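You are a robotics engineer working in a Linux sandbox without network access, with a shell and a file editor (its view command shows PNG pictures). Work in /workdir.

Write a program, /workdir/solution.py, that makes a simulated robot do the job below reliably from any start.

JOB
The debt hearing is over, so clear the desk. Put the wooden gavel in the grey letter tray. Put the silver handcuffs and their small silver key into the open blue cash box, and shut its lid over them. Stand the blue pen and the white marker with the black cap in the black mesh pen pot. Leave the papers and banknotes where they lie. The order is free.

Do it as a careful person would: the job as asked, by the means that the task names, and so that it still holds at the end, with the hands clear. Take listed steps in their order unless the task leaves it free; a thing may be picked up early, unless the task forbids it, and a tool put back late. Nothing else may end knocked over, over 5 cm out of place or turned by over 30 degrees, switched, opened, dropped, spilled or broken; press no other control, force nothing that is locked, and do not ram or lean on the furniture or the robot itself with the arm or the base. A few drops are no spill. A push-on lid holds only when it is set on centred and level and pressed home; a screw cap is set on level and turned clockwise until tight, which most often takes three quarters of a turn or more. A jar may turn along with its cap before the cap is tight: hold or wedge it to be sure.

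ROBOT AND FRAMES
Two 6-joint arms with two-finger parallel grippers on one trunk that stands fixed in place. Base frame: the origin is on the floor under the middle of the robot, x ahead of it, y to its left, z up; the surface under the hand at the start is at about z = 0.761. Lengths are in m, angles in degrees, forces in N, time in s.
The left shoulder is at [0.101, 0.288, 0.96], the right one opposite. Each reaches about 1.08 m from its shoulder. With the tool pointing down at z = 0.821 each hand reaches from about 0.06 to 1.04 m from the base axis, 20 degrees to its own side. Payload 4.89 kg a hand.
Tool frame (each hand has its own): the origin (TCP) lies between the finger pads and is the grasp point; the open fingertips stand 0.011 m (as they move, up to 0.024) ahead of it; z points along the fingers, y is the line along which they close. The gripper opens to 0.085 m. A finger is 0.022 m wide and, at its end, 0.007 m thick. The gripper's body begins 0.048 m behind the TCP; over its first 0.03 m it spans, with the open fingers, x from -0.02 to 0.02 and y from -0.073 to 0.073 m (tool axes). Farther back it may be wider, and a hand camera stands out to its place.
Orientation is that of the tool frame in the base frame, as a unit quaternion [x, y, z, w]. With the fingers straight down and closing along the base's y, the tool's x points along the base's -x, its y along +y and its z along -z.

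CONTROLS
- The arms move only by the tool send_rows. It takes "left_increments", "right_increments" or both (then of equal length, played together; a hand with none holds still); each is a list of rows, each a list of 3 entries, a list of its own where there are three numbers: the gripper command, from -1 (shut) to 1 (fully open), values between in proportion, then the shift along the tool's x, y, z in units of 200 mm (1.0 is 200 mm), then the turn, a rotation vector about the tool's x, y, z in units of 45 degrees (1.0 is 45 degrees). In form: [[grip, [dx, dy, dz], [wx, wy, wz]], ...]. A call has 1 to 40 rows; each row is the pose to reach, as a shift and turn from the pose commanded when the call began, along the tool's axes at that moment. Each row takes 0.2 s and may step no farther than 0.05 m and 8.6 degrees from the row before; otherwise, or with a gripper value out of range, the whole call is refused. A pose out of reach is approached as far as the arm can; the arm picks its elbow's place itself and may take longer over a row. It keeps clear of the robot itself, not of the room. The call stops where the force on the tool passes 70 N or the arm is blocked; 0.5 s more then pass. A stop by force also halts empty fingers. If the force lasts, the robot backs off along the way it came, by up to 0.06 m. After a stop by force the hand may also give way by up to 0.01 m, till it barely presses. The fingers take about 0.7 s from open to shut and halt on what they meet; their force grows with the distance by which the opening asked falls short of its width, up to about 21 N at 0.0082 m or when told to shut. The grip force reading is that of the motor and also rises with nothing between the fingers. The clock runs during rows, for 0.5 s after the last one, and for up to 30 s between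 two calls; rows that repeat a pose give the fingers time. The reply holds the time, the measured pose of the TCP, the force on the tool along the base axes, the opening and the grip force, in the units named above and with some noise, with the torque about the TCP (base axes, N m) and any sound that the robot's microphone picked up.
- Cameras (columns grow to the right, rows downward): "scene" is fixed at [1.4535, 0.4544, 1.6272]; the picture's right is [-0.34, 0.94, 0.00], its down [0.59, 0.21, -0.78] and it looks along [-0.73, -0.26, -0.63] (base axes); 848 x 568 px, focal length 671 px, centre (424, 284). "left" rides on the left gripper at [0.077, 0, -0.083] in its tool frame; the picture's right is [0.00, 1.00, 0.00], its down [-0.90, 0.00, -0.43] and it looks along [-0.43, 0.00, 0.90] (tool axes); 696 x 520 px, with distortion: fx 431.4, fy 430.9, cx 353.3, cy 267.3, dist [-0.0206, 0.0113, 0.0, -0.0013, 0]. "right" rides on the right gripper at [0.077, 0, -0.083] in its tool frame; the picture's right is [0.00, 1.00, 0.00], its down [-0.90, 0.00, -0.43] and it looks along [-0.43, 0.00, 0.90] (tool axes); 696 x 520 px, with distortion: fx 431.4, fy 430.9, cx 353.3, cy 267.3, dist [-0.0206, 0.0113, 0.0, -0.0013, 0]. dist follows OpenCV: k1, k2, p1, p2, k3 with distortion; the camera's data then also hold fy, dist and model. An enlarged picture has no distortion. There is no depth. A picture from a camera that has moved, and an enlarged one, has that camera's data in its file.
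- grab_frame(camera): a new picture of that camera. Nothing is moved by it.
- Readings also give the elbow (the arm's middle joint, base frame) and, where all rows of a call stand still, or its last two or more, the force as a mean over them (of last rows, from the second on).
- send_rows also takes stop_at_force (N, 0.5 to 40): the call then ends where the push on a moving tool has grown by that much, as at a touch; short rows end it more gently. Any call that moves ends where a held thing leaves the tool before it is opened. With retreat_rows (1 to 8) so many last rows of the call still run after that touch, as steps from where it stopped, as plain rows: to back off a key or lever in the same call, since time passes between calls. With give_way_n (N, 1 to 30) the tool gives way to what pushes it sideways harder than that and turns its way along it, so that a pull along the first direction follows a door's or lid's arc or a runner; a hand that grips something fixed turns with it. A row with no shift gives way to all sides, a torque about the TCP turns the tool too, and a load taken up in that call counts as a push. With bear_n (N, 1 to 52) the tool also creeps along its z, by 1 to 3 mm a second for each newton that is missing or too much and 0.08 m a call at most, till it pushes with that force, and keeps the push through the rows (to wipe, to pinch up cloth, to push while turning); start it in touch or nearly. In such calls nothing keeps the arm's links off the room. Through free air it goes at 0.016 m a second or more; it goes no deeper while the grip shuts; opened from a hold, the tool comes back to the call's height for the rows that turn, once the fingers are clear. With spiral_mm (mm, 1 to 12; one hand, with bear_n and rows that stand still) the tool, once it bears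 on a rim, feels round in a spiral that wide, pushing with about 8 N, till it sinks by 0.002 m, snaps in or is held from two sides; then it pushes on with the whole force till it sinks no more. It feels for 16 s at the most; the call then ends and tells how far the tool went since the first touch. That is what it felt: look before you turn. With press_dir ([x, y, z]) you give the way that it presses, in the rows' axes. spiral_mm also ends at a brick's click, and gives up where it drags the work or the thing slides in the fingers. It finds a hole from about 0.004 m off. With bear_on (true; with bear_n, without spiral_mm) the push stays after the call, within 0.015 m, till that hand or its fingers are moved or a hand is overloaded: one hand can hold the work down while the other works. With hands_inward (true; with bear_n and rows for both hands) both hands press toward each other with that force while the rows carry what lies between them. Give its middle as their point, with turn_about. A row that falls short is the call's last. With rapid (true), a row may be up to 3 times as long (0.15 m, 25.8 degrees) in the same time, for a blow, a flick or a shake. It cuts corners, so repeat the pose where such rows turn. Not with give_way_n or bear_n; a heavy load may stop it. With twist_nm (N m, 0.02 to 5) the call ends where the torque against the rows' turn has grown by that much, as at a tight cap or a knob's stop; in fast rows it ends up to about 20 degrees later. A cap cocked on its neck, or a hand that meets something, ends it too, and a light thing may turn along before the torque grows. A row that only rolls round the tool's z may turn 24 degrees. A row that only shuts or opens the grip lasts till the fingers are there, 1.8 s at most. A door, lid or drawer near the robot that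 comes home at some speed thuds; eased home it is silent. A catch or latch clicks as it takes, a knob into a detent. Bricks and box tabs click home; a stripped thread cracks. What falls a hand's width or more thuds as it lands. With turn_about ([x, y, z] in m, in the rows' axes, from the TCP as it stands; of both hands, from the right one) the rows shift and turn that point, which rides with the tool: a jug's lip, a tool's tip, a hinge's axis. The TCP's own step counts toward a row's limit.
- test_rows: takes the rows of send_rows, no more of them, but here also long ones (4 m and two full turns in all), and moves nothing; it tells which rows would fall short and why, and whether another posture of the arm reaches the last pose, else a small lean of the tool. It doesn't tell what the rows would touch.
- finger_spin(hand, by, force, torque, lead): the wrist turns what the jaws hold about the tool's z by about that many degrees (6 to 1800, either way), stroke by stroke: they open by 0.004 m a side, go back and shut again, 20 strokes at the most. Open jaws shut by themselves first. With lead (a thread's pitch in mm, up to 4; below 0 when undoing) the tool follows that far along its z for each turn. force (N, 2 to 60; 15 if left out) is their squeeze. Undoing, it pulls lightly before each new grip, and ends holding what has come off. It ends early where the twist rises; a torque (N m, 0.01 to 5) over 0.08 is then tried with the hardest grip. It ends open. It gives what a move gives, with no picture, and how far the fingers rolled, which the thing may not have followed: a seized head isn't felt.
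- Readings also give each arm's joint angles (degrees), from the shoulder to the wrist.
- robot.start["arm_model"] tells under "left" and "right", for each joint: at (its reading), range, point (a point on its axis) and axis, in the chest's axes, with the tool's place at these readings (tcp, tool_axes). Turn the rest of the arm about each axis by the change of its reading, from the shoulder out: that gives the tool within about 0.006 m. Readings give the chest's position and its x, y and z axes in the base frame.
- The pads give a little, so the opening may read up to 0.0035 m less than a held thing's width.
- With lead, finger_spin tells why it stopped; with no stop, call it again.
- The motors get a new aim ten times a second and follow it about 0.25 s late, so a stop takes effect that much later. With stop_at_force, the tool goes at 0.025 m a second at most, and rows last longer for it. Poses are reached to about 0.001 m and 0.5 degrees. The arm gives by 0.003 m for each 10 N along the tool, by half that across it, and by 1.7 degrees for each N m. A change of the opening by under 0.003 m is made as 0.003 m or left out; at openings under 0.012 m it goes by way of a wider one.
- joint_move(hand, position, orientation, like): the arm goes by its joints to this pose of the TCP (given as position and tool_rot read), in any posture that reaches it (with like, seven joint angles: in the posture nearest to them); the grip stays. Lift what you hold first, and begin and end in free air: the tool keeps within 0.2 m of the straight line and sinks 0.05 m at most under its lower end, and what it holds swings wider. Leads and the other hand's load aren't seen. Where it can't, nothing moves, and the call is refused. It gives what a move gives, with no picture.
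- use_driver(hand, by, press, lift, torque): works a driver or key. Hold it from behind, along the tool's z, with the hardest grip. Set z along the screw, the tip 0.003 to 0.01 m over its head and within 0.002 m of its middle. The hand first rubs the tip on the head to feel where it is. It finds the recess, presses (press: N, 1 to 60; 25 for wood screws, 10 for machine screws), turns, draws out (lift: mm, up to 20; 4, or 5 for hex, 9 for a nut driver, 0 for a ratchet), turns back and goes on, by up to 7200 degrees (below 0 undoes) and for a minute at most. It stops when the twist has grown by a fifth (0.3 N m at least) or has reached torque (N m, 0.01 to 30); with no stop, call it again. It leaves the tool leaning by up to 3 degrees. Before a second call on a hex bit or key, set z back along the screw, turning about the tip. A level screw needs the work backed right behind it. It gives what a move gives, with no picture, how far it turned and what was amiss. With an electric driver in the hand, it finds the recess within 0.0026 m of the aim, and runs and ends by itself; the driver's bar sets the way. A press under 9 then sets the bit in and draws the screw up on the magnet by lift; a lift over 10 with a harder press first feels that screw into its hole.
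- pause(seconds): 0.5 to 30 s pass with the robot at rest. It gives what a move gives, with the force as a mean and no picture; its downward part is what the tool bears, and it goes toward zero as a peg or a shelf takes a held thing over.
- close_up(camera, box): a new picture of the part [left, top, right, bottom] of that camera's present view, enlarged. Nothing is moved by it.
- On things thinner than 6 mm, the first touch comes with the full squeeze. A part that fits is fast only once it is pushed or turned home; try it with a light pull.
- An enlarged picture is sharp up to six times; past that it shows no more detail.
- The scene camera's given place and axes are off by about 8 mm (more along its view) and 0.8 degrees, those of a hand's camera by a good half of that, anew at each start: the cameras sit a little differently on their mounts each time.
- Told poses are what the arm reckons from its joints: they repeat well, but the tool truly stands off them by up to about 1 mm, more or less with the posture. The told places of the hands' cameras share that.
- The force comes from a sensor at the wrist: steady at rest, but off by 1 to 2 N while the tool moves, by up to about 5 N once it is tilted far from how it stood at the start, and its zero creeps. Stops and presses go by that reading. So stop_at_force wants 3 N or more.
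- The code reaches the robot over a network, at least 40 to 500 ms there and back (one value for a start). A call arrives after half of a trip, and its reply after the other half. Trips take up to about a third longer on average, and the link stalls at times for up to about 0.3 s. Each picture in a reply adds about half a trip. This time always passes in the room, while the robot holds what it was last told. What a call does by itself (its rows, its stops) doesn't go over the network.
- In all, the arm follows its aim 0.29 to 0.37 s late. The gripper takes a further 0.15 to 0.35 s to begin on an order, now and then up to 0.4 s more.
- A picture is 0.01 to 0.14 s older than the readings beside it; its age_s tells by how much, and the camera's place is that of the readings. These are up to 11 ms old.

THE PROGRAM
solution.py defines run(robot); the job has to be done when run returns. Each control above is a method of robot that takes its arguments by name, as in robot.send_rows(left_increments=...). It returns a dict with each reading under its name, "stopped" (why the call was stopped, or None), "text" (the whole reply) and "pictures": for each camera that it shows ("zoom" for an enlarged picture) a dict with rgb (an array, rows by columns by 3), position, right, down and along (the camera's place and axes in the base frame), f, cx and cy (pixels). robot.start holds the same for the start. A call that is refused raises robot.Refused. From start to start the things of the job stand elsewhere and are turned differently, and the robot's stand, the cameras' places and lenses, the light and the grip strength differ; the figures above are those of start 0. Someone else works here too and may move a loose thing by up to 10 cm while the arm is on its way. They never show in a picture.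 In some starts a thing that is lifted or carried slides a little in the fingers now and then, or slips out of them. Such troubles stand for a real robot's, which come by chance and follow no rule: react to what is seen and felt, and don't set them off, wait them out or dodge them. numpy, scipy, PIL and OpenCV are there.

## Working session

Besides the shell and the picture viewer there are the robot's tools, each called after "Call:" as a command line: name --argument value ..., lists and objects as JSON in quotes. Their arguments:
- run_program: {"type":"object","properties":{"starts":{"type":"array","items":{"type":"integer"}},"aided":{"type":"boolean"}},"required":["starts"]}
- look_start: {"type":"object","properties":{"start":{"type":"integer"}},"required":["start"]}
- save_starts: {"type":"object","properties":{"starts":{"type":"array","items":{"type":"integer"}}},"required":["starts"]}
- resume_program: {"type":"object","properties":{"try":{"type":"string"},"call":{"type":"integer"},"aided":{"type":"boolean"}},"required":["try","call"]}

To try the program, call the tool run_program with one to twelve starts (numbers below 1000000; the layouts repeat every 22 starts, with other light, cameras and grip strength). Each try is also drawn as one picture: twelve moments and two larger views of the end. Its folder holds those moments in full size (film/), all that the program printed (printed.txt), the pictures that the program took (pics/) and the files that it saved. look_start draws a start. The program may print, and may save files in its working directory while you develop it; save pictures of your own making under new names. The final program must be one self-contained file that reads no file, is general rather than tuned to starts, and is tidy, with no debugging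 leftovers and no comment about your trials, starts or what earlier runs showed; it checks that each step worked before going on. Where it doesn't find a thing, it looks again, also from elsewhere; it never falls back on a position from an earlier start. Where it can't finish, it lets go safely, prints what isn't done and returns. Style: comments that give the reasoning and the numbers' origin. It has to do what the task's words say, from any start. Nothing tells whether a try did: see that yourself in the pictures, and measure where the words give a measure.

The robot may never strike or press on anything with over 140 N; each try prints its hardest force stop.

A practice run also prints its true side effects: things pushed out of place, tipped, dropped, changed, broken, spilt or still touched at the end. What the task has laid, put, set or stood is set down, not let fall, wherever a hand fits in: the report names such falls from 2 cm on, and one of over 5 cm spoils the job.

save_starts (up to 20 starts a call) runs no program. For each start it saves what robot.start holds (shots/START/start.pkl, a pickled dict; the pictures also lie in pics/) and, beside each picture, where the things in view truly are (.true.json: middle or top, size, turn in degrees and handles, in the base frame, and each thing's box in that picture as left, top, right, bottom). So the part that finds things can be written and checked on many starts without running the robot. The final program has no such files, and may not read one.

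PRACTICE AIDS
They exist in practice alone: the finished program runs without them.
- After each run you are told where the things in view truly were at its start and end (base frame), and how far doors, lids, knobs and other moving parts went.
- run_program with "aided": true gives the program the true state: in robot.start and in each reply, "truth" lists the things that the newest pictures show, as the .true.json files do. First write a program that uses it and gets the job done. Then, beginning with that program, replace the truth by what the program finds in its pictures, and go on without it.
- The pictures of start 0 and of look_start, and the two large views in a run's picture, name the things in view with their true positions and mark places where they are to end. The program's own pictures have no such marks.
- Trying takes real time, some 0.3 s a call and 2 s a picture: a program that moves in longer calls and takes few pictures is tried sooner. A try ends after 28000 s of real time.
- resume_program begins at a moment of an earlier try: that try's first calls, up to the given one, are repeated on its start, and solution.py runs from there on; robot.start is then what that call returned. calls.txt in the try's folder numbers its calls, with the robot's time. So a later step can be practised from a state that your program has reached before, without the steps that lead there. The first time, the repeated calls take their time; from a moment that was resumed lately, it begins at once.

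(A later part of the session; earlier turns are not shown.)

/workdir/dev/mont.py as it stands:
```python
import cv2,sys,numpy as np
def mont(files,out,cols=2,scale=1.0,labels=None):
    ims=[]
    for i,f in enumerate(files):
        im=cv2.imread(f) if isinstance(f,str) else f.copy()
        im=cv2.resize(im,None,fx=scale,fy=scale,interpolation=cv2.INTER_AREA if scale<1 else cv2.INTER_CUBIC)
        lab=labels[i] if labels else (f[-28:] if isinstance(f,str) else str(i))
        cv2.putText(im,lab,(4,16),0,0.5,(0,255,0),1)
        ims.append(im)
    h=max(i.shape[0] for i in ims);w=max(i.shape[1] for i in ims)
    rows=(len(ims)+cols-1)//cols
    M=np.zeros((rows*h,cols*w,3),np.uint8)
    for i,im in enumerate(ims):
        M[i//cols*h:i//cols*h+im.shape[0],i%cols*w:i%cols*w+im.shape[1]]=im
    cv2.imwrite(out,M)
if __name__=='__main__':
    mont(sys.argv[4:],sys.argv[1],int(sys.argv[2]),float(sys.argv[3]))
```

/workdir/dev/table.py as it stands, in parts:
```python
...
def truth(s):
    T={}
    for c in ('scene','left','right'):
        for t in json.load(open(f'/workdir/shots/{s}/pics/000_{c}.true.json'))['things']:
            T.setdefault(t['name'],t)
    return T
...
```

View /workdir/dev/m1.png

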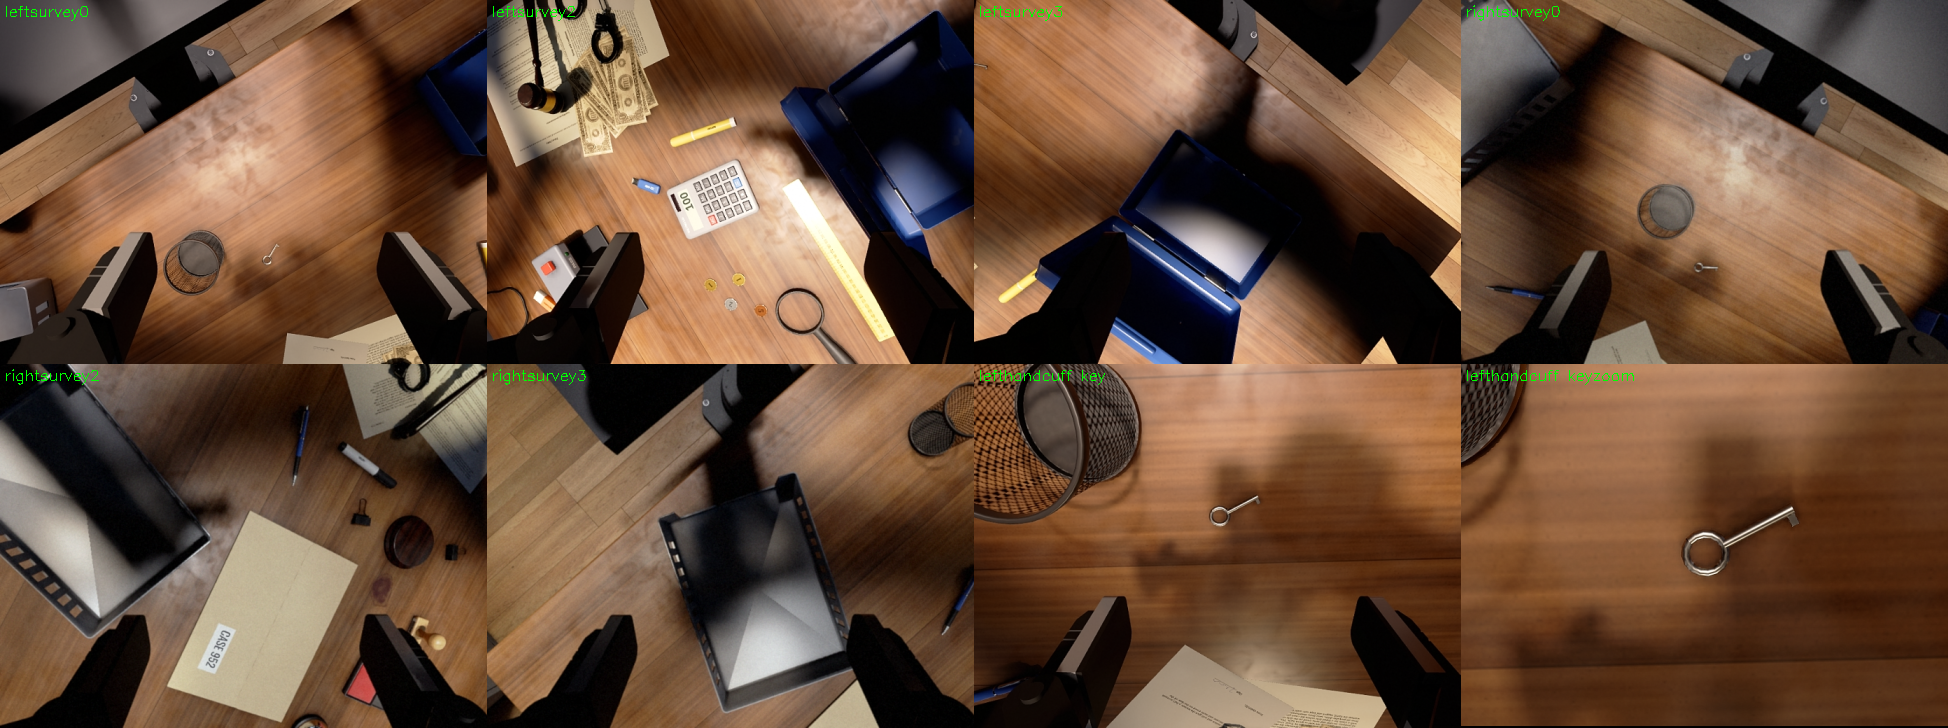

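View /workdir/dev/m2.png

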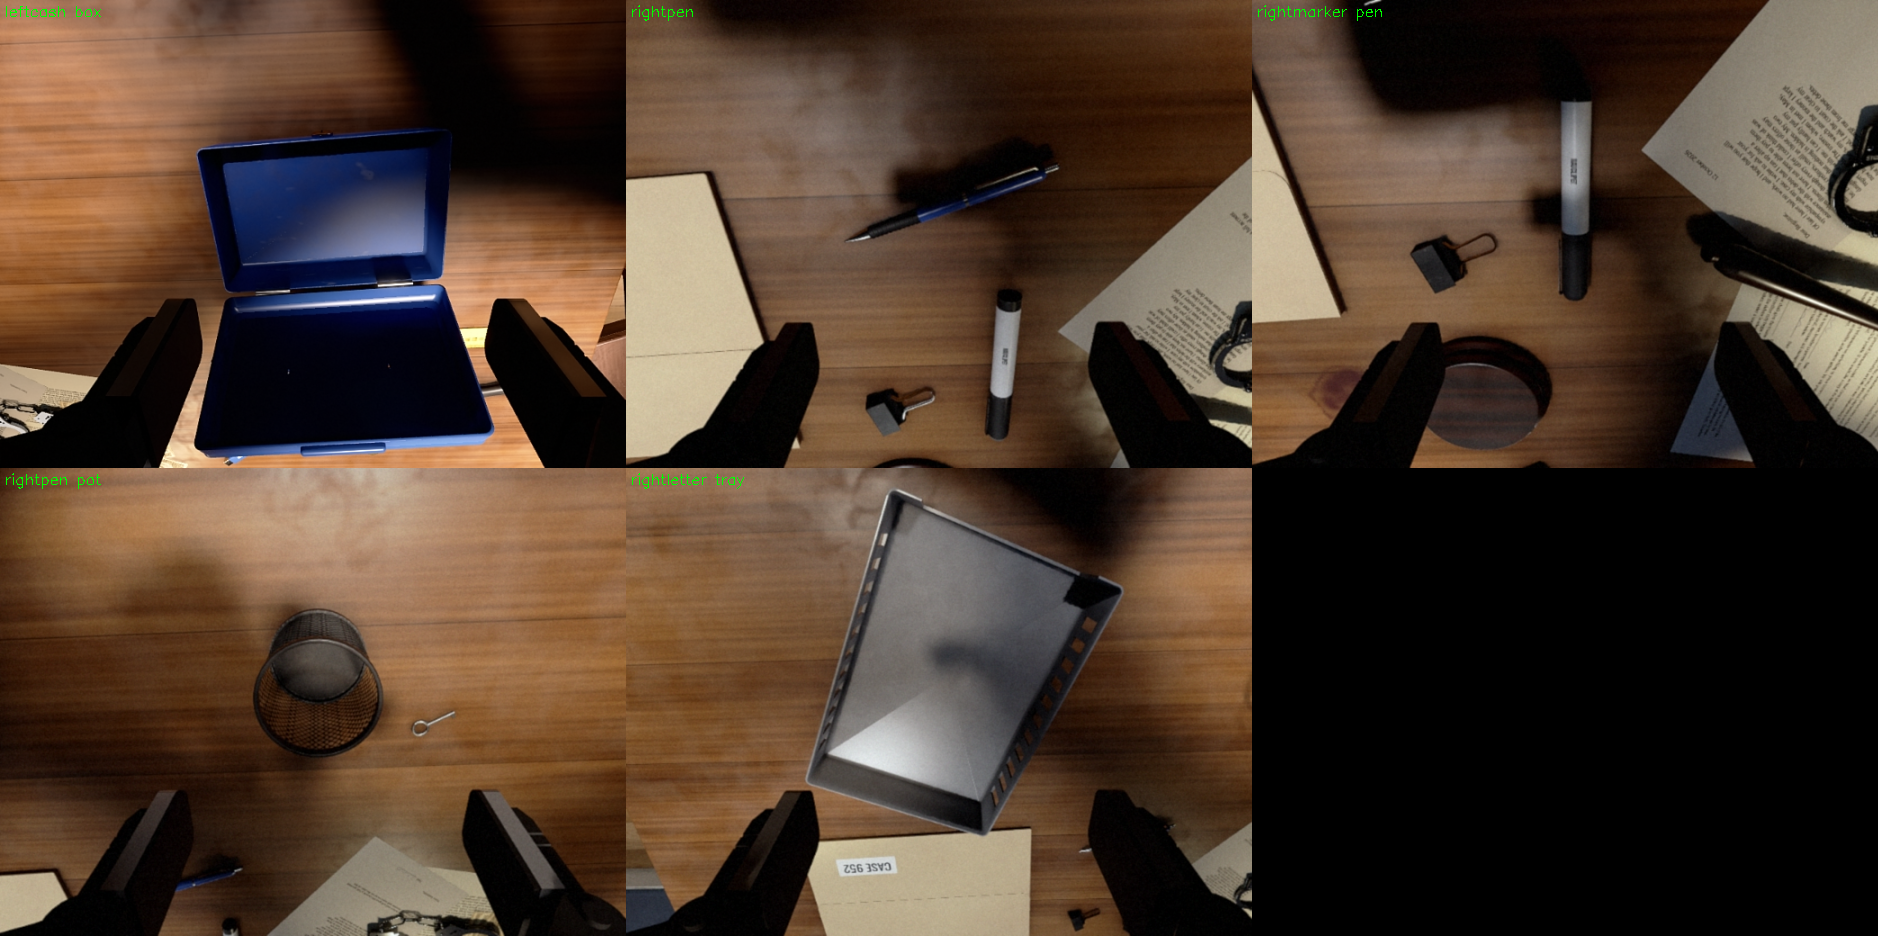

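```bash
cd /workdir; cat > dev/p1_arm.py <<'E'
import itertools

import cv2
import numpy as np
from scipy import fft, optimize
from scipy.spatial.transform import Rotation

X, Y, Z = np.eye(3)
SIDE = {"left": 1, "right": -1}
OTHER = {"left": "right", "right": "left"}


class Setback(Exception):
    """A step did not work out; the message says what was seen or felt."""


# ---------------------------------------------------------------------------
# Poses: 4 x 4 matrices; lengths in m, angles in degrees
# ---------------------------------------------------------------------------

def unit(v):
    v = np.asarray(v, float)
    return v / np.maximum(np.linalg.norm(v, axis=-1, keepdims=True), 1e-12)


def frame(axes, origin):
    pose = np.eye(4)
    pose[:3, :3], pose[:3, 3] = axes, origin
    return pose


def shift(x=0.0, y=0.0, z=0.0):
    return frame(np.eye(3), (x, y, z))


def turn(axis, degrees):
    return frame(cv2.Rodrigues(unit(axis) * np.radians(degrees))[0], 0.0)


def inverse(pose):
    return frame(pose[:3, :3].T, -pose[:3, :3].T @ pose[:3, 3])


def carry(pose, points):
    """Points given in the frame `pose`, as seen from outside it."""
    return np.asarray(points, float) @ pose[:3, :3].T + pose[:3, 3]


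def heading(v):
    return float(np.degrees(np.arctan2(v[1], v[0])))


def wrap(degrees, period=360.0):
    return (degrees + period / 2) % period - period / 2


def apart(a, b):
    """Distance and angle between two poses."""
    cosine = (np.trace(a[:3, :3].T @ b[:3, :3]) - 1) / 2
    return np.linalg.norm(a[:3, 3] - b[:3, 3]), np.degrees(np.arccos(np.clip(cosine, -1, 1)))


def blend(a, b, share):
    step = Rotation.from_matrix(a[:3, :3].T @ b[:3, :3]).as_rotvec() * share
    return frame(a[:3, :3] @ cv2.Rodrigues(step)[0], a[:3, 3] + share * (b[:3, 3] - a[:3, 3]))


def lean_of(pose):
    """How far the fingers point away from straight down."""
    return np.degrees(np.arccos(np.clip(-pose[..., 2, 2], -1, 1)))


DOWN = turn(Y, 180)  # fingers down, closing along y, camera on the -x side


# ---------------------------------------------------------------------------
# Arm and hand model
# ---------------------------------------------------------------------------

# Link lengths and the sideways offset of the wrist, worked out from the joint
# axes in robot.start["arm_model"]. The two arms mirror each other.
SHOULDER = np.array([0.06, 0.42, 0.96])
UPPER_ARM, FOREARM, WRIST_OFFSET, WRIST_LINK, WRIST_TO_TCP = 0.425, 0.392, 0.134, 0.100, 0.242
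FULL_OPENING = 0.085
# Camera on the hand, from the data sheet; its axes are picture right, down, along.
CAMERA = shift(0.077, 0, -0.083) @ turn(Y, -25.5) @ turn(Z, 90)


def shoulder(hand):
    return SHOULDER * (1, SIDE[hand], 1)


def tip_reach(opening):
    """How far the fingertips stand ahead of the TCP. They swing on an arc whose
    0.057 m radius gives the data sheet's 0.011 m when open and 0.024 m when shut."""
    return np.sqrt(0.057 ** 2 - (opening / 2 - 0.0055) ** 2) - 0.0325


def posture(hand, poses):
    """Inverse kinematics for the elbow-up posture that the arms start in.

    Gives for each pose the angles (swing, shoulder, elbow, pitch of the wrist
    link, sideways bend, roll), whether they are comfortably within the joints'
    ranges, and balls (x, y, z, radius) that cover the arm.
    """
    poses = np.reshape(poses, (-1, 4, 4))
    side, base = SIDE[hand], shoulder(hand)
    tool_x, tool_z = poses[:, :3, 0], poses[:, :3, 2]
    wrist = poses[:, :3, 3] - WRIST_TO_TCP * tool_z - base
    spread = np.maximum(np.hypot(wrist[:, 0], wrist[:, 1]), WRIST_OFFSET)
    swing = np.arctan2(wrist[:, 1], wrist[:, 0]) + side * np.arcsin(WRIST_OFFSET / spread)
    out = np.stack([np.cos(swing), np.sin(swing), 0 * swing], 1)
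    across = np.cross(Z, out)
    link = unit(np.cross(tool_z, across))
    pitch = wrap(np.degrees(np.arctan2((link * out).sum(1), link[:, 2])) - 90) + 90
    bend = np.degrees(np.arcsin(np.clip((tool_z * across).sum(1), -1, 1)))
    roll = np.degrees(np.arctan2((np.cross(tool_x, link) * tool_z).sum(1), -(link * tool_x).sum(1)))
    knuckle = wrist - WRIST_LINK * link
    far, high = (knuckle * out).sum(1), knuckle[:, 2]
    cosine = (far ** 2 + high ** 2 - UPPER_ARM ** 2 - FOREARM ** 2) / (2 * UPPER_ARM * FOREARM)
    fold = np.arccos(np.clip(cosine, -1, 1))
    tip = np.arctan2(far, high) - np.arctan2(FOREARM * np.sin(fold), UPPER_ARM + FOREARM * np.cos(fold))
    angles = np.stack([*np.degrees([swing, tip, fold]), pitch, bend, roll], 1)

    # Besides the joints' ends, these bounds keep off the stretched elbow and the
    # straight wrist (both singular) and keep the hand from folding onto the forearm.
    first_wrist_joint = 90 + angles[:, 1] + angles[:, 2] - pitch
    good = ((angles[:, 2] > 14) & (angles[:, 2] < 148) & (angles[:, 1] > -50) & (spread > 0.2)
            & (np.abs(bend) < 62) & (np.abs(roll) < 171) & (np.abs(angles[:, 0]) < 100)
            & (first_wrist_joint > -30) & (first_wrist_joint < 188))

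    elbow = UPPER_ARM * (np.sin(tip)[:, None] * out + np.cos(tip)[:, None] * Z)
    inward = -side * WRIST_OFFSET * across
    links = [(inward + 0.3 * elbow, inward + elbow, 5, 0.07), (elbow, knuckle - inward, 8, 0.052),
             (knuckle - 1.2 * inward, knuckle, 4, 0.052), (knuckle - 0.025 * link, wrist, 3, 0.052),
             (wrist - 0.025 * tool_z, wrist + 0.09 * tool_z, 4, 0.05)]
    balls = [np.c_[base + a + share * (b - a), np.full(len(poses), radius)]
             for a, b, count, radius in links for share in np.linspace(0, 1, count)]
    return angles, good, np.stack(balls, 1)


def tool_axes(angles):
    swing, _, _, pitch, bend, roll = angles
    return (turn(Z, swing) @ turn(Y, pitch - 90) @ turn(X, bend) @ DOWN @ turn(Z, roll))[:3, :3]


def hand_balls(opening):
    """Balls in the tool frame that cover fingers, knuckles, body and camera."""
    half, tip = opening / 2, tip_reach(opening)
    balls = [(0, 0, -0.07, 0.026), (0, 0, -0.112, 0.042),
             (0.05, 0, -0.105, 0.022), (0.082, 0, -0.094, 0.03)]
    for side in (-1, 1):
        balls += [(0, side * (half + 0.002), tip - 0.013, 0.010),
                  (0, side * (half + 0.006), tip - 0.03, 0.013),
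                  (0, side * (half + 0.014), tip - 0.052, 0.019),
                  (0, side * (half / 2 + 0.032), -0.066, 0.022),
                  (0, side * 0.042, -0.092, 0.024)]
    return np.array(balls)


def glide(hand, start, end):
    """Poses along a straight line. The wrist's angles are what is blended, so the
    hand turns the way that its joints allow, which may be the long way round."""
    first, last = posture(hand, [start, end])[0]
    count = int(max(apart(start, end)[0] / 0.025, np.abs(last - first).max() / 6)) + 1
    return [frame(tool_axes(first + share * (last - first)),
                  start[:3, 3] + share * (end[:3, 3] - start[:3, 3]))
            for share in np.arange(1, count) / count] + [end]


class Room:
    """What the arms keep clear of: the desk top and named blocks standing on it."""

    def __init__(self, desk):
        self.desk = desk
        self.blocks = {}  # name: [(pose of the middle, half sizes), ...]

    def gap(self, balls, skip=(), desk=True):
        """Smallest gap for each set of balls (the last two axes of `balls`)."""
        gaps = balls[..., 2] - self.desk if desk else np.full(balls.shape[:-1], 1.0)
        for name, blocks in self.blocks.items():
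            for pose, half in blocks if name not in skip else ():
                over = np.abs(carry(inverse(pose), balls[..., :3])) - half
                gaps = np.minimum(gaps, np.linalg.norm(np.maximum(over, 0), axis=-1))
        return (gaps - balls[..., 3]).min(-1)

    def clearance(self, hand, poses, opening, load=None, skip=()):
        """Free room round arm, hand and load at each pose; -1 where out of reach.
        Fingers and load are meant to come down to the desk, so it counts for neither."""
        poses = np.reshape(poses, (-1, 4, 4))
        _, good, arm = posture(hand, poses)
        local = hand_balls(opening)
        bulky = np.flatnonzero(local[:, 3] > 0.015)
        if load is not None:
            local = np.vstack([local, load])
        moved = np.einsum("nij,kj->nki", poses[:, :3, :3], local[:, :3]) + poses[:, None, :3, 3]
        tool = np.dstack([moved, np.tile(local[:, 3], (len(poses), 1))])
        gaps = np.minimum.reduce([self.gap(arm) - 0.01,  # the arm's covers are only estimated
                                  self.gap(tool, skip, desk=False),
                                  (tool[:, bulky, 2] - tool[:, bulky, 3]).min(1) - self.desk])
        return np.where(good, gaps, -1.0)

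    def route(self, hand, start, end, opening, load=None, skip=()):
        """The lowest clear way: up, across and down. Low, so that a thing that slips
        has little way to fall. None if there is no way."""
        ends = self.clearance(hand, [start, end], opening, load, skip)
        if ends[1] <= -1:
            return None
        lowest = min(start[2, 3], end[2, 3])
        for margin in (0.03, 0.012):
            for height in np.arange(lowest, max(lowest, self.desk + 0.56) + 0.01, 0.04):
                stops = [start, raised(hand, start, height), raised(hand, end, height), end]
                path = np.array([p for a, b in zip(stops, stops[1:]) for p in glide(hand, a, b)])
                # Near its ends the way may be as tight as the ends themselves are.
                needed = np.full(len(path), margin)
                for pose, gap in zip((start, end), ends):
                    way = np.linalg.norm(path[:, :2, 3] - pose[:2, 3], axis=1)
                    needed = np.minimum(needed, np.where(way < 0.03, gap - 0.004, 0.2 * way))
                if (self.clearance(hand, path, opening, load, skip) >= needed).all():
                    return list(path)
        return None


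def raised(hand, pose, height):
    """The pose lifted to a height, drawn toward the shoulder as far as reach demands."""
    if height <= pose[2, 3]:
        return pose
    inward = unit((shoulder(hand) - pose[:3, 3]) * (1, 1, 0))
    options = [shift(*(inward * pull + Z * (height - pose[2, 3]))) @ pose
               for pull in np.arange(0, 0.25, 0.01)]
    return options[int(np.argmax(posture(hand, options)[1]))]


# ---------------------------------------------------------------------------
# Driving the arms
# ---------------------------------------------------------------------------

class Arms:
    """Turns lists of poses into rows and keeps the latest readings."""

    ROW_TIME, MOST_ROWS = 0.2, 40
    FAST = 0.22  # m/s; a row may step 0.05 m, that is 0.25 m/s
    METRES_PER_DEGREE = 0.05 / 8.6  # the two row limits, to weigh turns against shifts

    def __init__(self, robot):
        self.robot = robot
        self.readings = robot.start
        self.asked = {hand: self.opening(hand) for hand in SIDE}

    def pose(self, hand):
        axes = Rotation.from_quat(self.readings[hand + "_tool_rot"]).as_matrix()
        return frame(axes, self.readings[hand + "_position"])

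    def opening(self, hand):
        return min(self.readings[hand + "_gripper_width"], FULL_OPENING)

    def rest(self, seconds=0.5):
        self.readings = self.robot.pause(seconds=seconds)

    def force(self, hand):
        """Mean force on the tool at rest, in base axes."""
        self.rest()
        return np.array(self.readings.get(hand + "_mean force", self.readings[hand + "_ft_force"]))

    def rows(self, hand, poses):
        grip = float(np.clip(2 * self.asked[hand] / FULL_OPENING - 1, -1, 1))
        steps = [inverse(self.pose(hand)) @ pose for pose in poses]
        return {hand + "_increments": [
            [grip, (step[:3, 3] / 0.2).tolist(),
             (Rotation.from_matrix(step[:3, :3]).as_rotvec(degrees=True) / 45).tolist()]
            for step in steps]}

    def send(self, hand, poses, **options):
        """Play one pose a row. Gives the reason if the robot stopped on the way."""
        for first in range(0, len(poses), self.MOST_ROWS):
            rows = self.rows(hand, poses[first:first + self.MOST_ROWS])
            self.readings = self.robot.send_rows(**rows, **options)
            if self.readings["stopped"]:
                return self.readings["stopped"]
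        return None

    def follow(self, hand, path, speed=FAST, **options):
        """Move along the path, easing in and out so that nothing held is flung."""
        path = [self.pose(hand), *path]
        steps = [max(way, angle * self.METRES_PER_DEGREE, 1e-6)
                 for way, angle in map(apart, path, path[1:])]
        marks = np.r_[0, np.cumsum(steps)]
        ramp = 3 if speed > 0.06 else 1
        count = int(marks[-1] / (speed * self.ROW_TIME)) + ramp
        pace = np.minimum(np.minimum(np.arange(count), np.arange(count)[::-1]) + 1, ramp)
        places = np.interp(np.cumsum(pace) / pace.sum() * marks[-1], marks, np.arange(len(path)))
        legs = np.minimum(places.astype(int), len(path) - 2)
        poses = [blend(path[leg], path[leg + 1], place - leg) for leg, place in zip(legs, places)]
        return self.send(hand, poses, **options)

    def reaches(self, hand, path):
        """Ask the robot, which also knows its own body, whether it can follow the path."""
        picks = np.unique(np.linspace(0, len(path) - 1, 16).astype(int))
        reply = self.robot.test_rows(**self.rows(hand, [path[i] for i in picks]))
        return "fall short" not in reply["text"]

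    def grip(self, hand, opening):
        self.asked[hand] = opening
        return self.send(hand, [self.pose(hand)] * 2)

E
cat > dev/x_common.py <<'E'

import pickle,time
class Dev:
    def __init__(s,robot):
        s.r=robot; s.a=Arms(robot); s.truth={}; s.log=[]; s.note(robot.start)
        if 'left_position' not in robot.start: s.a.rest()
    def note(s,rep):
        for t in rep.get('truth',[]) or []: s.truth[t['name']]=t
        return rep
    def snap(s,h,tag,box=None):
        rep=s.note(s.r.grab_frame(camera=h) if box is None else s.r.close_up(camera=h,box=[int(b) for b in box]))
        pic=rep['pictures'][h if box is None else 'zoom']
        s.log.append(dict(tag=tag,hand=h,pic=pic,pose=s.a.pose(h) if h!='scene' else None,truth=dict(s.truth)))
        pickle.dump(s.log,open('log.pkl','wb'))
        if h=='scene' and box is None: s.scene=pic
    def scene_at(s,p,tag,size=.25):
        if not hasattr(s,'scene'): s.scene=s.r.start['pictures'].get('scene') or s.r.grab_frame(camera='scene')['pictures']['scene']
        c=s.scene; d=np.array(p)-c['position']; z=d@c['along']; u=c['cx']+c['f']*(d@c['right'])/z; v=c['cy']+c['f']*(d@c['down'])/z; r=c['f']*size/z
        s.snap('scene',tag,[max(0,u-r),max(0,v-r*.67),min(848,u+r),min(568,v+r*.67)])
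    def go(s,h,T,room,**k):
        path=room.route(h,s.a.pose(h),T,s.a.opening(h))
        if path is None: print('NO ROUTE',posture(h,T)[0].round(0),room.clearance(h,T,.085)); return False
        st=s.a.follow(h,path,**k)
        if st: print('stopped',st)
        return True
    def room(s):
        b=s.truth['cash box']; r=Room(b['foot_top_z'][0]); B=shift(*b['centre'][:2],r.desk)@turn(Z,b['yaw']); s.B=B
        r.blocks['box']=[(B@shift(z=.027),np.array([.125,.084,.027]))]
        r.blocks['lid']=[(B@shift(0,.086,.054)@turn(X,-105)@shift(0,-.088,.015),np.array([.125,.088,.017]))]
        if 'pen pot' in s.truth: r.blocks['pot']=[(shift(*s.truth['pen pot']['centre']),np.array([.04,.04,.049]))]
        return r
def campose(at,dist,az,lean,spin=0):
    return shift(*at)@turn(Z,az)@turn(Y,-lean)@turn(Z,spin)@shift(z=dist)@DOWN@turn(Z,90)@inverse(CAMERA)
E
cat > dev/x2.py <<'E'
def run(robot):
    d=Dev(robot); a=d.a; room=d.room(); B=d.B
    d.scene_at(a.pose('left')[:3,3]+[0,0,.08],'gripper',.22)
    d.go('right',shift(.35,-.6,1.15)@turn(Z,-50)@DOWN,room)
    c=np.array(d.truth['handcuffs']['centre'])+[0,-.05,0]
    if d.go('left',campose(c,.25,-20,8,150),room): d.snap('left','cuffs'); d.snap('left','cuffsz',[148,110,548,410])
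    if d.go('left',campose(c,.25,-20,50,0),room): d.snap('left','cuffs'); d.snap('left','cuffsz',[148,110,548,410])
    c=np.array(d.truth['gavel']['centre'])
    if d.go('left',campose(c,.3,-20,22,150),room): d.snap('left','gavel')
    d.scene_at(c,'gavel',.2)
    a.grip('left',0)
    H=B@shift(0,.086,.054)
    def tip(ang,r=.15,off=.036): return carry(H@turn(X,-ang),[0,-r,off])
    R=min([(B@turn(Z,k)@DOWN) for k in (0,180)],key=lambda T:abs(posture('left',frame(T[:3,:3],tip(105)))[0][0,5]))[:3,:3]
    P=lambda p:frame(R,p+Z*.024)
    d.go('left',P(tip(115)),room)
    for ang in (110,107,104,100,95,90,85,80,70,60):
        st=a.follow('left',[P(tip(ang))],speed=.03,stop_at_force=15)
        f=a.force('left'); d.scene_at(B[:3,3]+[0,0,.12],f'lid{ang}',.3)
        print(ang,st,f,d.truth['cash box lid']['now'],d.truth['cash box']['centre'],[k+str(v) for k,v in a.readings.items() if 'sound' in k or 'heard' in k])
E
cat dev/p1_arm.py dev/x_common.py dev/x2.py > solution.py
cat > dev/showlog.py <<'E'
import pickle,sys,glob
sys.path.insert(0,'/workdir/dev')
from mont import *
run=sorted(glob.glob('/workdir/runs/'+sys.argv[1]+'*'))[-1]
L=pickle.load(open(run+'/log.pkl','rb'))
idx=eval(sys.argv[2]) if len(sys.argv)>2 else range(len(L))
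L=[L[i] for i in idx if i<len(L)]
mont([l['pic']['rgb'][...,::-1].copy() for l in L],'/workdir/dev/m1.png',int(sys.argv[3]) if len(sys.argv)>3 else 3,float(sys.argv[4]) if len(sys.argv)>4 else .75,[l['hand']+' '+l['tag'] for l in L])
E
```

```text
(no output)
```

Call:
run_program --starts '[21]' --aided true

```text
start 21: the program ran to its end; ended at 66 s after 43 calls; force stops 0; side effects: none; picture: runs/004_start21/film.png
truly, at the start (base frame, m): gavel middle [0.974, 0.0, 0.789], turned -111.0 degrees; tray top [0.487, -0.392, 0.769], turned -103.0 degrees; handcuffs middle [0.861, 0.077, 0.769], turned -88.0 degrees; cash box middle [0.423, 0.505, 0.791], turned -158.0 degrees; handcuff key middle [0.515, 0.061, 0.766], turned 124.0 degrees; cash box lid middle [0.471, 0.384, 0.899], turned to 105.0 degrees (shut 0.0, open 105.0); pen middle [0.872, -0.269, 0.77], turned -100.0 degrees; pen pot middle [0.412, -0.13, 0.814], turned -95.0 degrees; marker pen middle [0.749, -0.246, 0.774], turned -48.0 degrees; ruler middle [0.692, 0.63, 0.766], turned -87.0 degrees; calculator middle [0.833, 0.434, 0.775], turned -96.0 degrees; highlighter middle [0.786, 0.323, 0.773], turned -13.0 degrees
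truly, at the end (base frame, m): gavel middle [0.974, 0.0, 0.789], turned -111.0 degrees; tray top [0.487, -0.392, 0.769], turned -103.0 degrees; handcuffs middle [0.861, 0.077, 0.769], turned -88.0 degrees; cash box middle [0.423, 0.505, 0.791], turned -158.0 degrees; handcuff key middle [0.515, 0.061, 0.766], turned 124.0 degrees; cash box lid middle [0.422, 0.507, 0.841], turned to -0.0 degrees (shut 0.0, open 105.0); pen middle [0.872, -0.269, 0.77], turned -100.0 degrees; pen pot middle [0.412, -0.13, 0.814], turned -95.0 degrees; marker pen middle [0.749, -0.246, 0.774], turned -48.0 degrees; ruler middle [0.692, 0.63, 0.766], turned -87.0 degrees; highlighter middle [0.786, 0.323, 0.773], turned -13.0 degrees; letter tray middle [0.487, -0.392, 0.797], turned -103.0 degrees
truly, parts that move: cash box lid turns from 0 (shut) to 105 (open) degrees: 105 at the start, -0 to 105 on the way, -0 at the end; chain swivel turns from 0 (shut) to 180 (open) degrees: -5.5 at the start, -5.5 to -5.5 on the way, -5.5 at the end; chain link turns from 0 (shut) to 100 (open) degrees: 2.7 at the start, 2.7 to 2.7 on the way, 2.7 at the end; chain link turns from 0 (shut) to 100 (open) degrees: -2 at the start, -2 to -2 on the way, -2 at the end; left cuff bow turns from 0 (shut) to 110 (open) degrees: 0 at the start, 0 to 0 on the way, 0 at the end; chain link turns from 0 (shut) to 100 (open) degrees: 1.8 at the start, 1.8 to 1.8 on the way, 1.8 at the end; right cuff turns from 0 (shut) to 180 (open) degrees: -1 at the start, -1 to -1 on the way, -1 at the end; left release lever slides from 0 (shut) to 3 (open) mm: -0 at the start, -0 to -0 on the way, -0 at the end
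110 None [ 0.32 -0.07 -0.61] 105.0 [0.423, 0.505, 0.791] []
107 None [ 0.66 -1.22 -0.36] 103.6 [0.423, 0.505, 0.791] []
104 None [ 0.21 -1.   -1.04] 101.1 [0.423, 0.505, 0.791] []
100 None [ 0.46 -0.87 -0.64] 97.3 [0.423, 0.505, 0.791] []
95 None [ 0.4  -0.79 -0.14] 92.8 [0.423, 0.505, 0.791] []
90 None [ 1.05 -0.15 -0.08] 88.4 [0.423, 0.505, 0.791] []
85 None [ 0.63 -0.64 -0.18] 83.6 [0.423, 0.505, 0.791] []
80 None [ 0.51 -0.04 -0.33] 79.1 [0.423, 0.505, 0.791] []
70 None [ 0.29  0.01 -0.04] -0.0 [0.423, 0.505, 0.791] ['heardclick']
60 None [0.36 0.06 0.47] -0.0 [0.423, 0.505, 0.791] []
```

```bash
cd /workdir; python3 dev/showlog.py 004 "[0,1,2,3,4,5,6,7,13,14,15,16]" 3 0.75; head -5 runs/004_start21/printed.txt
```

```text
110 None [ 0.32 -0.07 -0.61] 105.0 [0.423, 0.505, 0.791] []
107 None [ 0.66 -1.22 -0.36] 103.6 [0.423, 0.505, 0.791] []
104 None [ 0.21 -1.   -1.04] 101.1 [0.423, 0.505, 0.791] []
100 None [ 0.46 -0.87 -0.64] 97.3 [0.423, 0.505, 0.791] []
95 None [ 0.4  -0.79 -0.14] 92.8 [0.423, 0.505, 0.791] []
```

View /workdir/dev/m1.png

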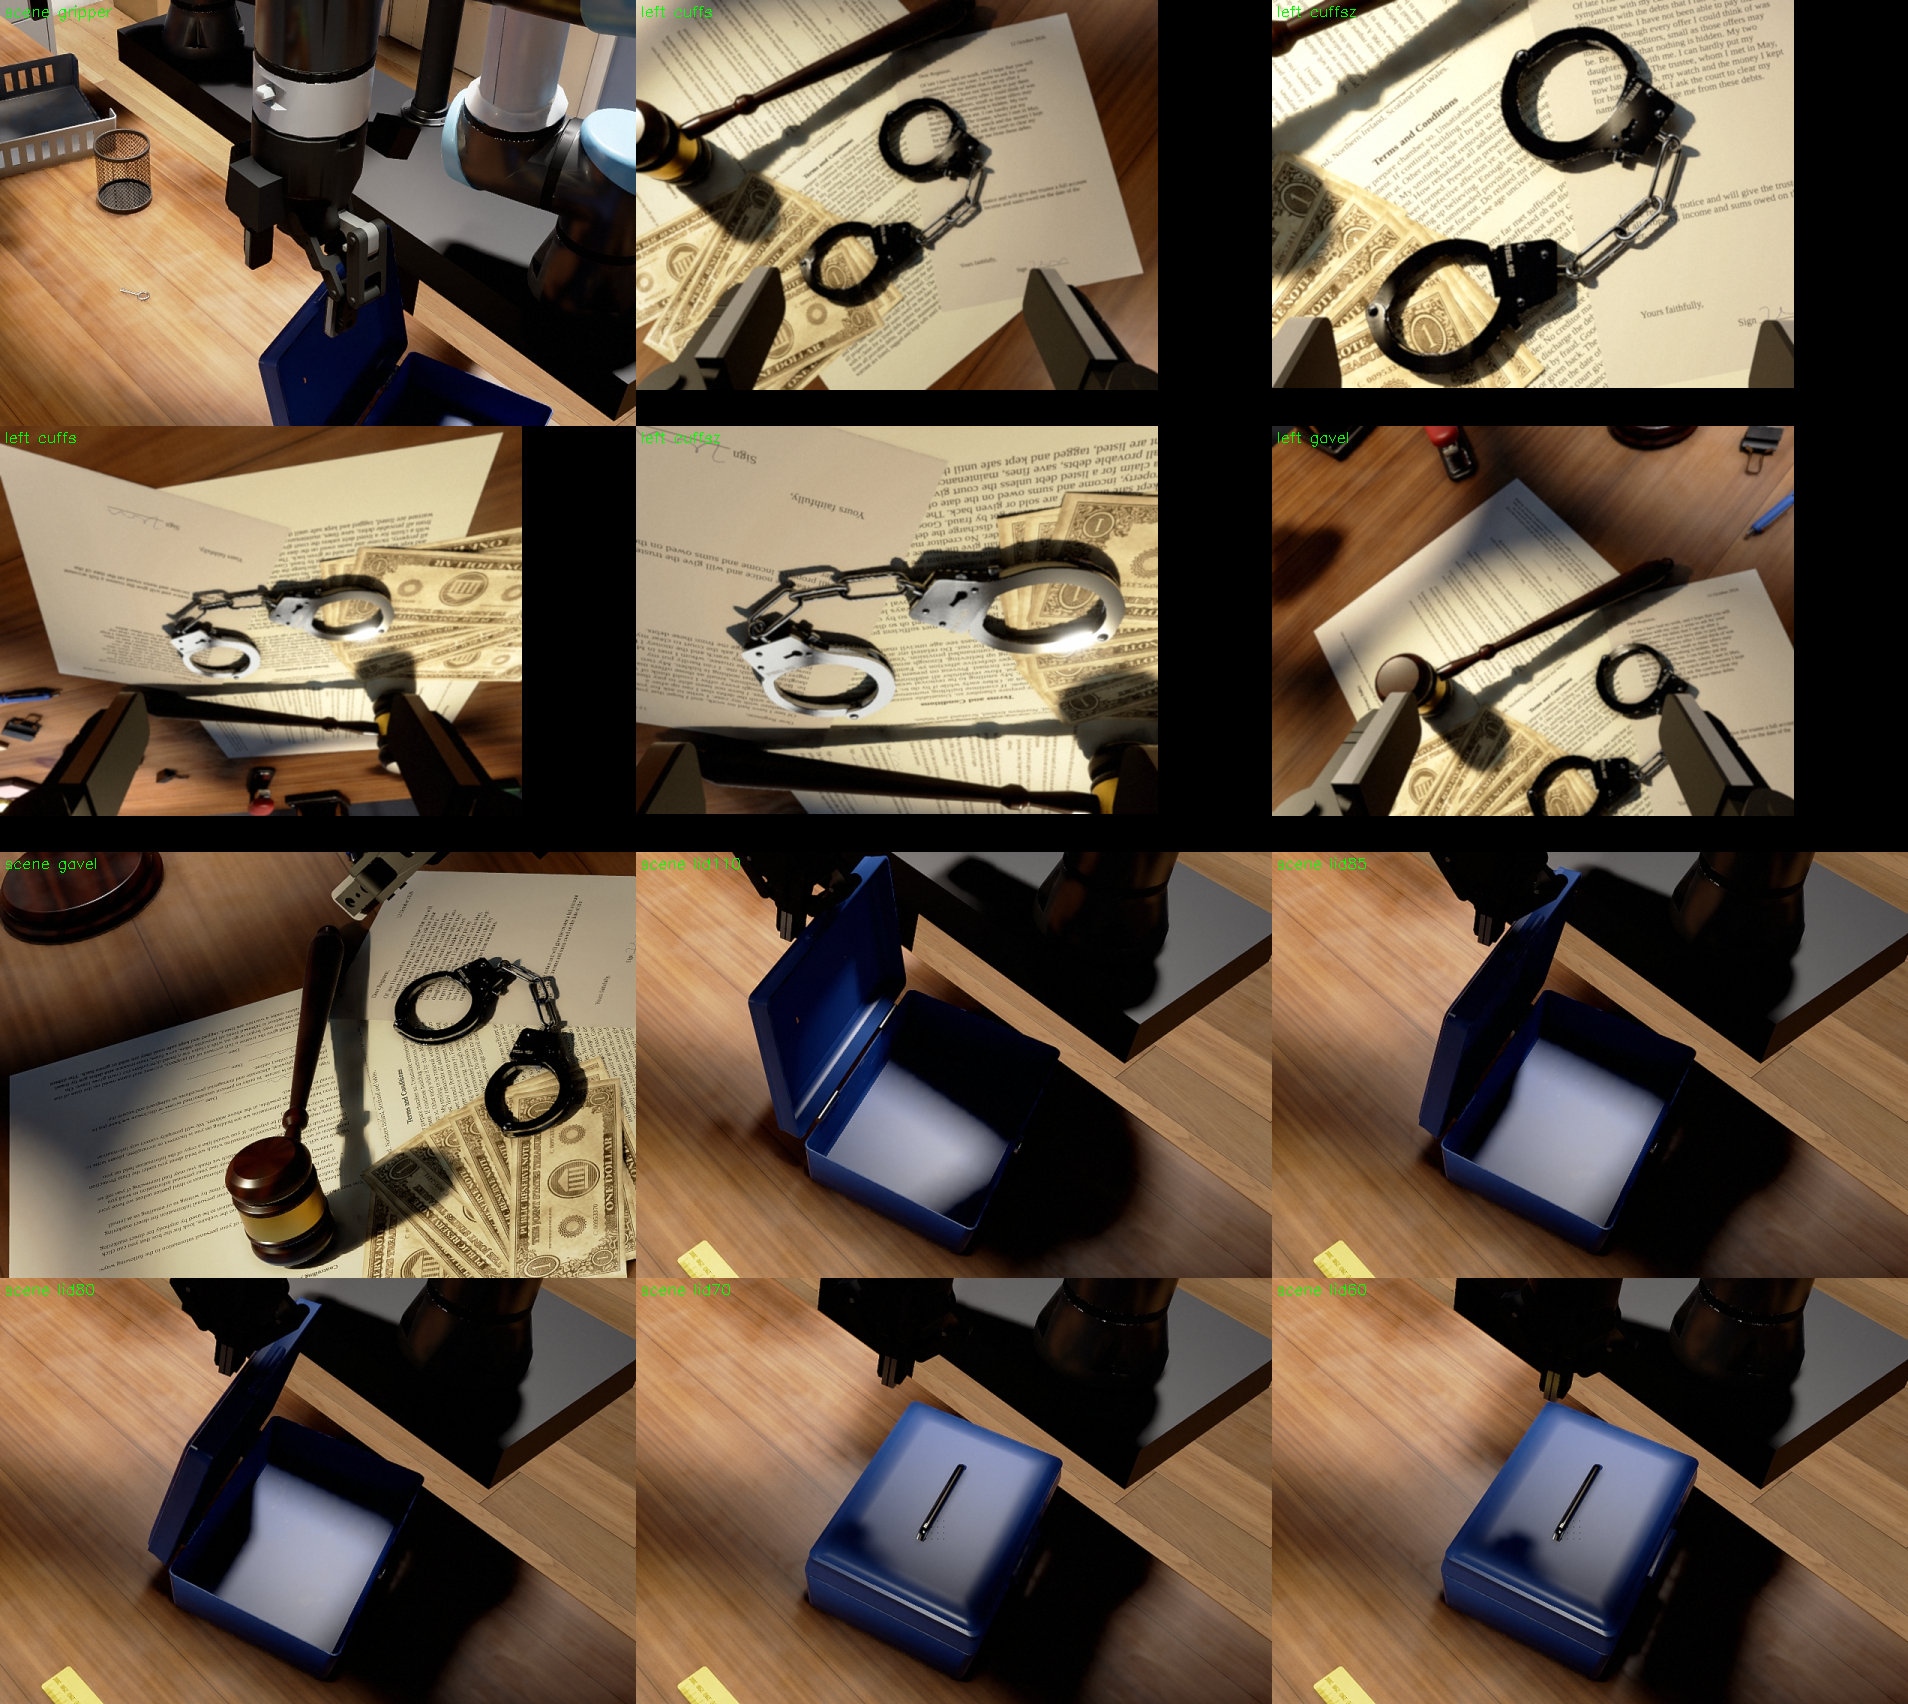

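```bash
cd /workdir; sed -i 's/(0.05, 0, -0.105, 0.022), (0.082, 0, -0.094, 0.03)\]/(0.05, 0, -0.105, 0.022), (0.082, 0, -0.094, 0.03), (-0.048, 0, -0.105, 0.026)]/' dev/p1_arm.py
cat > dev/x3.py <<'E'
def run(robot):
    d=Dev(robot); a=d.a; room=d.room(); B=d.B; h='left'; z=room.desk
    d.go('right',shift(.35,-.6,1.15)@turn(Z,-50)@DOWN,room)
    def touch(depth=.03,f=4,speed=.012):
        st=a.follow(h,[shift(z=-depth)@a.pose(h)],speed=speed,stop_at_force=f)
        print('touch',st,'|',a.pose(h)[2,3]-z,a.opening(h),tip_reach(a.opening(h)),a.readings[h+'_ft_force'])
    def up(v,speed=.05): 
        st=a.follow(h,[shift(z=v)@a.pose(h)],speed=speed)
        if st: print('up stopped',st)
    d.go(h,shift(.62,.2,z+.04)@DOWN,room)
    for o in (.085,.07,.05,.03,.015,0):
        a.grip(h,o); touch(.035); up(.014)
    print(a.readings['text'])
    a.grip(h,.03)
    t=d.truth['handcuffs']; C=shift(*t['centre'][:2],z)@turn(Z,t['yaw'])@shift(.072,-.038)@turn(Z,-5)
    cands=[C@turn(Z,k)@turn(Y,l)@DOWN@shift(z=-.024) for l in (0,10,-10,20,-20) for k in (0,180)]
    G=[g for g in cands if posture(h,shift(z=.1)@g)[1][0]][0]
    d.go(h,shift(z=.02)@G,room); d.snap(h,'pre'); f0=a.force(h)
    touch(); up(.0015); a.grip(h,0); print('w',a.opening(h)); d.scene_at(C[:3,3],'grip',.15)
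    up(.06); d.scene_at(C[:3,3]+Z*.03,'lift',.15)
    a.follow(h,[raised(h,a.pose(h),z+.2)],speed=.06); d.scene_at(C[:3,3]+Z*.1,'lift',.2); d.snap(h,'held'); print('w',a.opening(h),a.force(h)-f0)
    load=np.array([[0,0,.07,.04],[0,0,.12,.04]])
    P=B@shift(-.04,-.015,.2)@turn(Z,180)@DOWN
    print(a.follow(h,room.route(h,a.pose(h),P,.01,load),speed=.15)); d.scene_at(B[:3,3]+Z*.1,'over',.22)
    for x,hh in ((-.06,.16),(-.02,.13),(.02,.09),(.045,.05),(.05,.037)):
        print(a.follow(h,[B@shift(x,-.015,hh)@turn(Z,180)@DOWN],speed=.04,stop_at_force=6),a.force(h)-f0,a.opening(h)); d.scene_at(B[:3,3]+Z*.05,f'lay{hh}',.18)
    a.grip(h,.03); up(.15); d.snap(h,'laid'); d.scene_at(B[:3,3]+Z*.05,'laid',.18)
    t=d.truth['handcuff key']; K=shift(*t['centre'][:2],z)@turn(Z,t['yaw'])
    G=min([K@turn(Z,k)@DOWN@shift(z=-.024) for k in (0,180)],key=lambda g:abs(posture(h,g)[0][0,5]))
    d.go(h,shift(z=.015)@G,room); a.grip(h,.035); touch(); up(.001); a.grip(h,0); print('key w',a.opening(h)); up(.05); d.snap(h,'key'); print('key w',a.opening(h))
    d.go(h,B@shift(.08,.0,.11)@turn(Z,180)@DOWN,room); up(-.07); touch(); a.grip(h,.03); up(.15); d.snap(h,'key laid')
    # lid
    a.grip(h,.07)
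    H=B@shift(0,.086,.054)
    def lidpose(ang,k,end=55):
        edge=carry(H@turn(X,-ang),[0,-.173,0]); tilt=np.interp(ang,[6,105],[end,-5])
        R=(B@turn(X,tilt)@turn(Z,k)@DOWN)[:3,:3]; back=(B@turn(X,tilt))[:3,1]
        depth=np.interp(ang,[10,70],[.014,.026])
        return frame(R,edge+back*np.interp(ang,[90,105],[.035,.015])+R[:,2]*(depth-tip_reach(.07)))
    for k in (0,180):
        path=[lidpose(x,k) for x in np.linspace(105,7,30)]
        print(k,room.clearance(h,path,.07,skip=('lid','box')).round(3))
        if posture(h,path)[1].all(): break
    d.go(h,shift(z=.06)@path[0],room); a.follow(h,[path[0]],speed=.05); d.scene_at(B[:3,3]+Z*.15,'lid',.22)
    for i in range(0,30,6):
        print(a.follow(h,path[i:i+6],speed=.06),a.force(h)); d.scene_at(a.pose(h)[:3,3],'lid',.15); print(np.linspace(105,7,30)[i+5],d.truth['cash box lid']['now'],d.truth['cash box']['centre'])
    a.follow(h,[shift(*(-B[:3,1]*.03))@path[-1]],speed=.015); print(a.readings.get('heard')); d.scene_at(a.pose(h)[:3,3],'lid',.15);print(d.truth['cash box lid']['now'])
    up(.08); a.grip(h,0); del room.blocks['lid']
    d.go(h,B@shift(0,-.06,.12)@turn(Z,k)@DOWN,room); touch(.03,4);print(a.readings.get('heard')); d.scene_at(a.pose(h)[:3,3],'lid',.15);print(d.truth['cash box lid']['now']); touch(.01,15); print(a.readings.get('heard')); up(.05)
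E
cat dev/p1_arm.py dev/x_common.py dev/x3.py > solution.py
```

```text
(no output)
```

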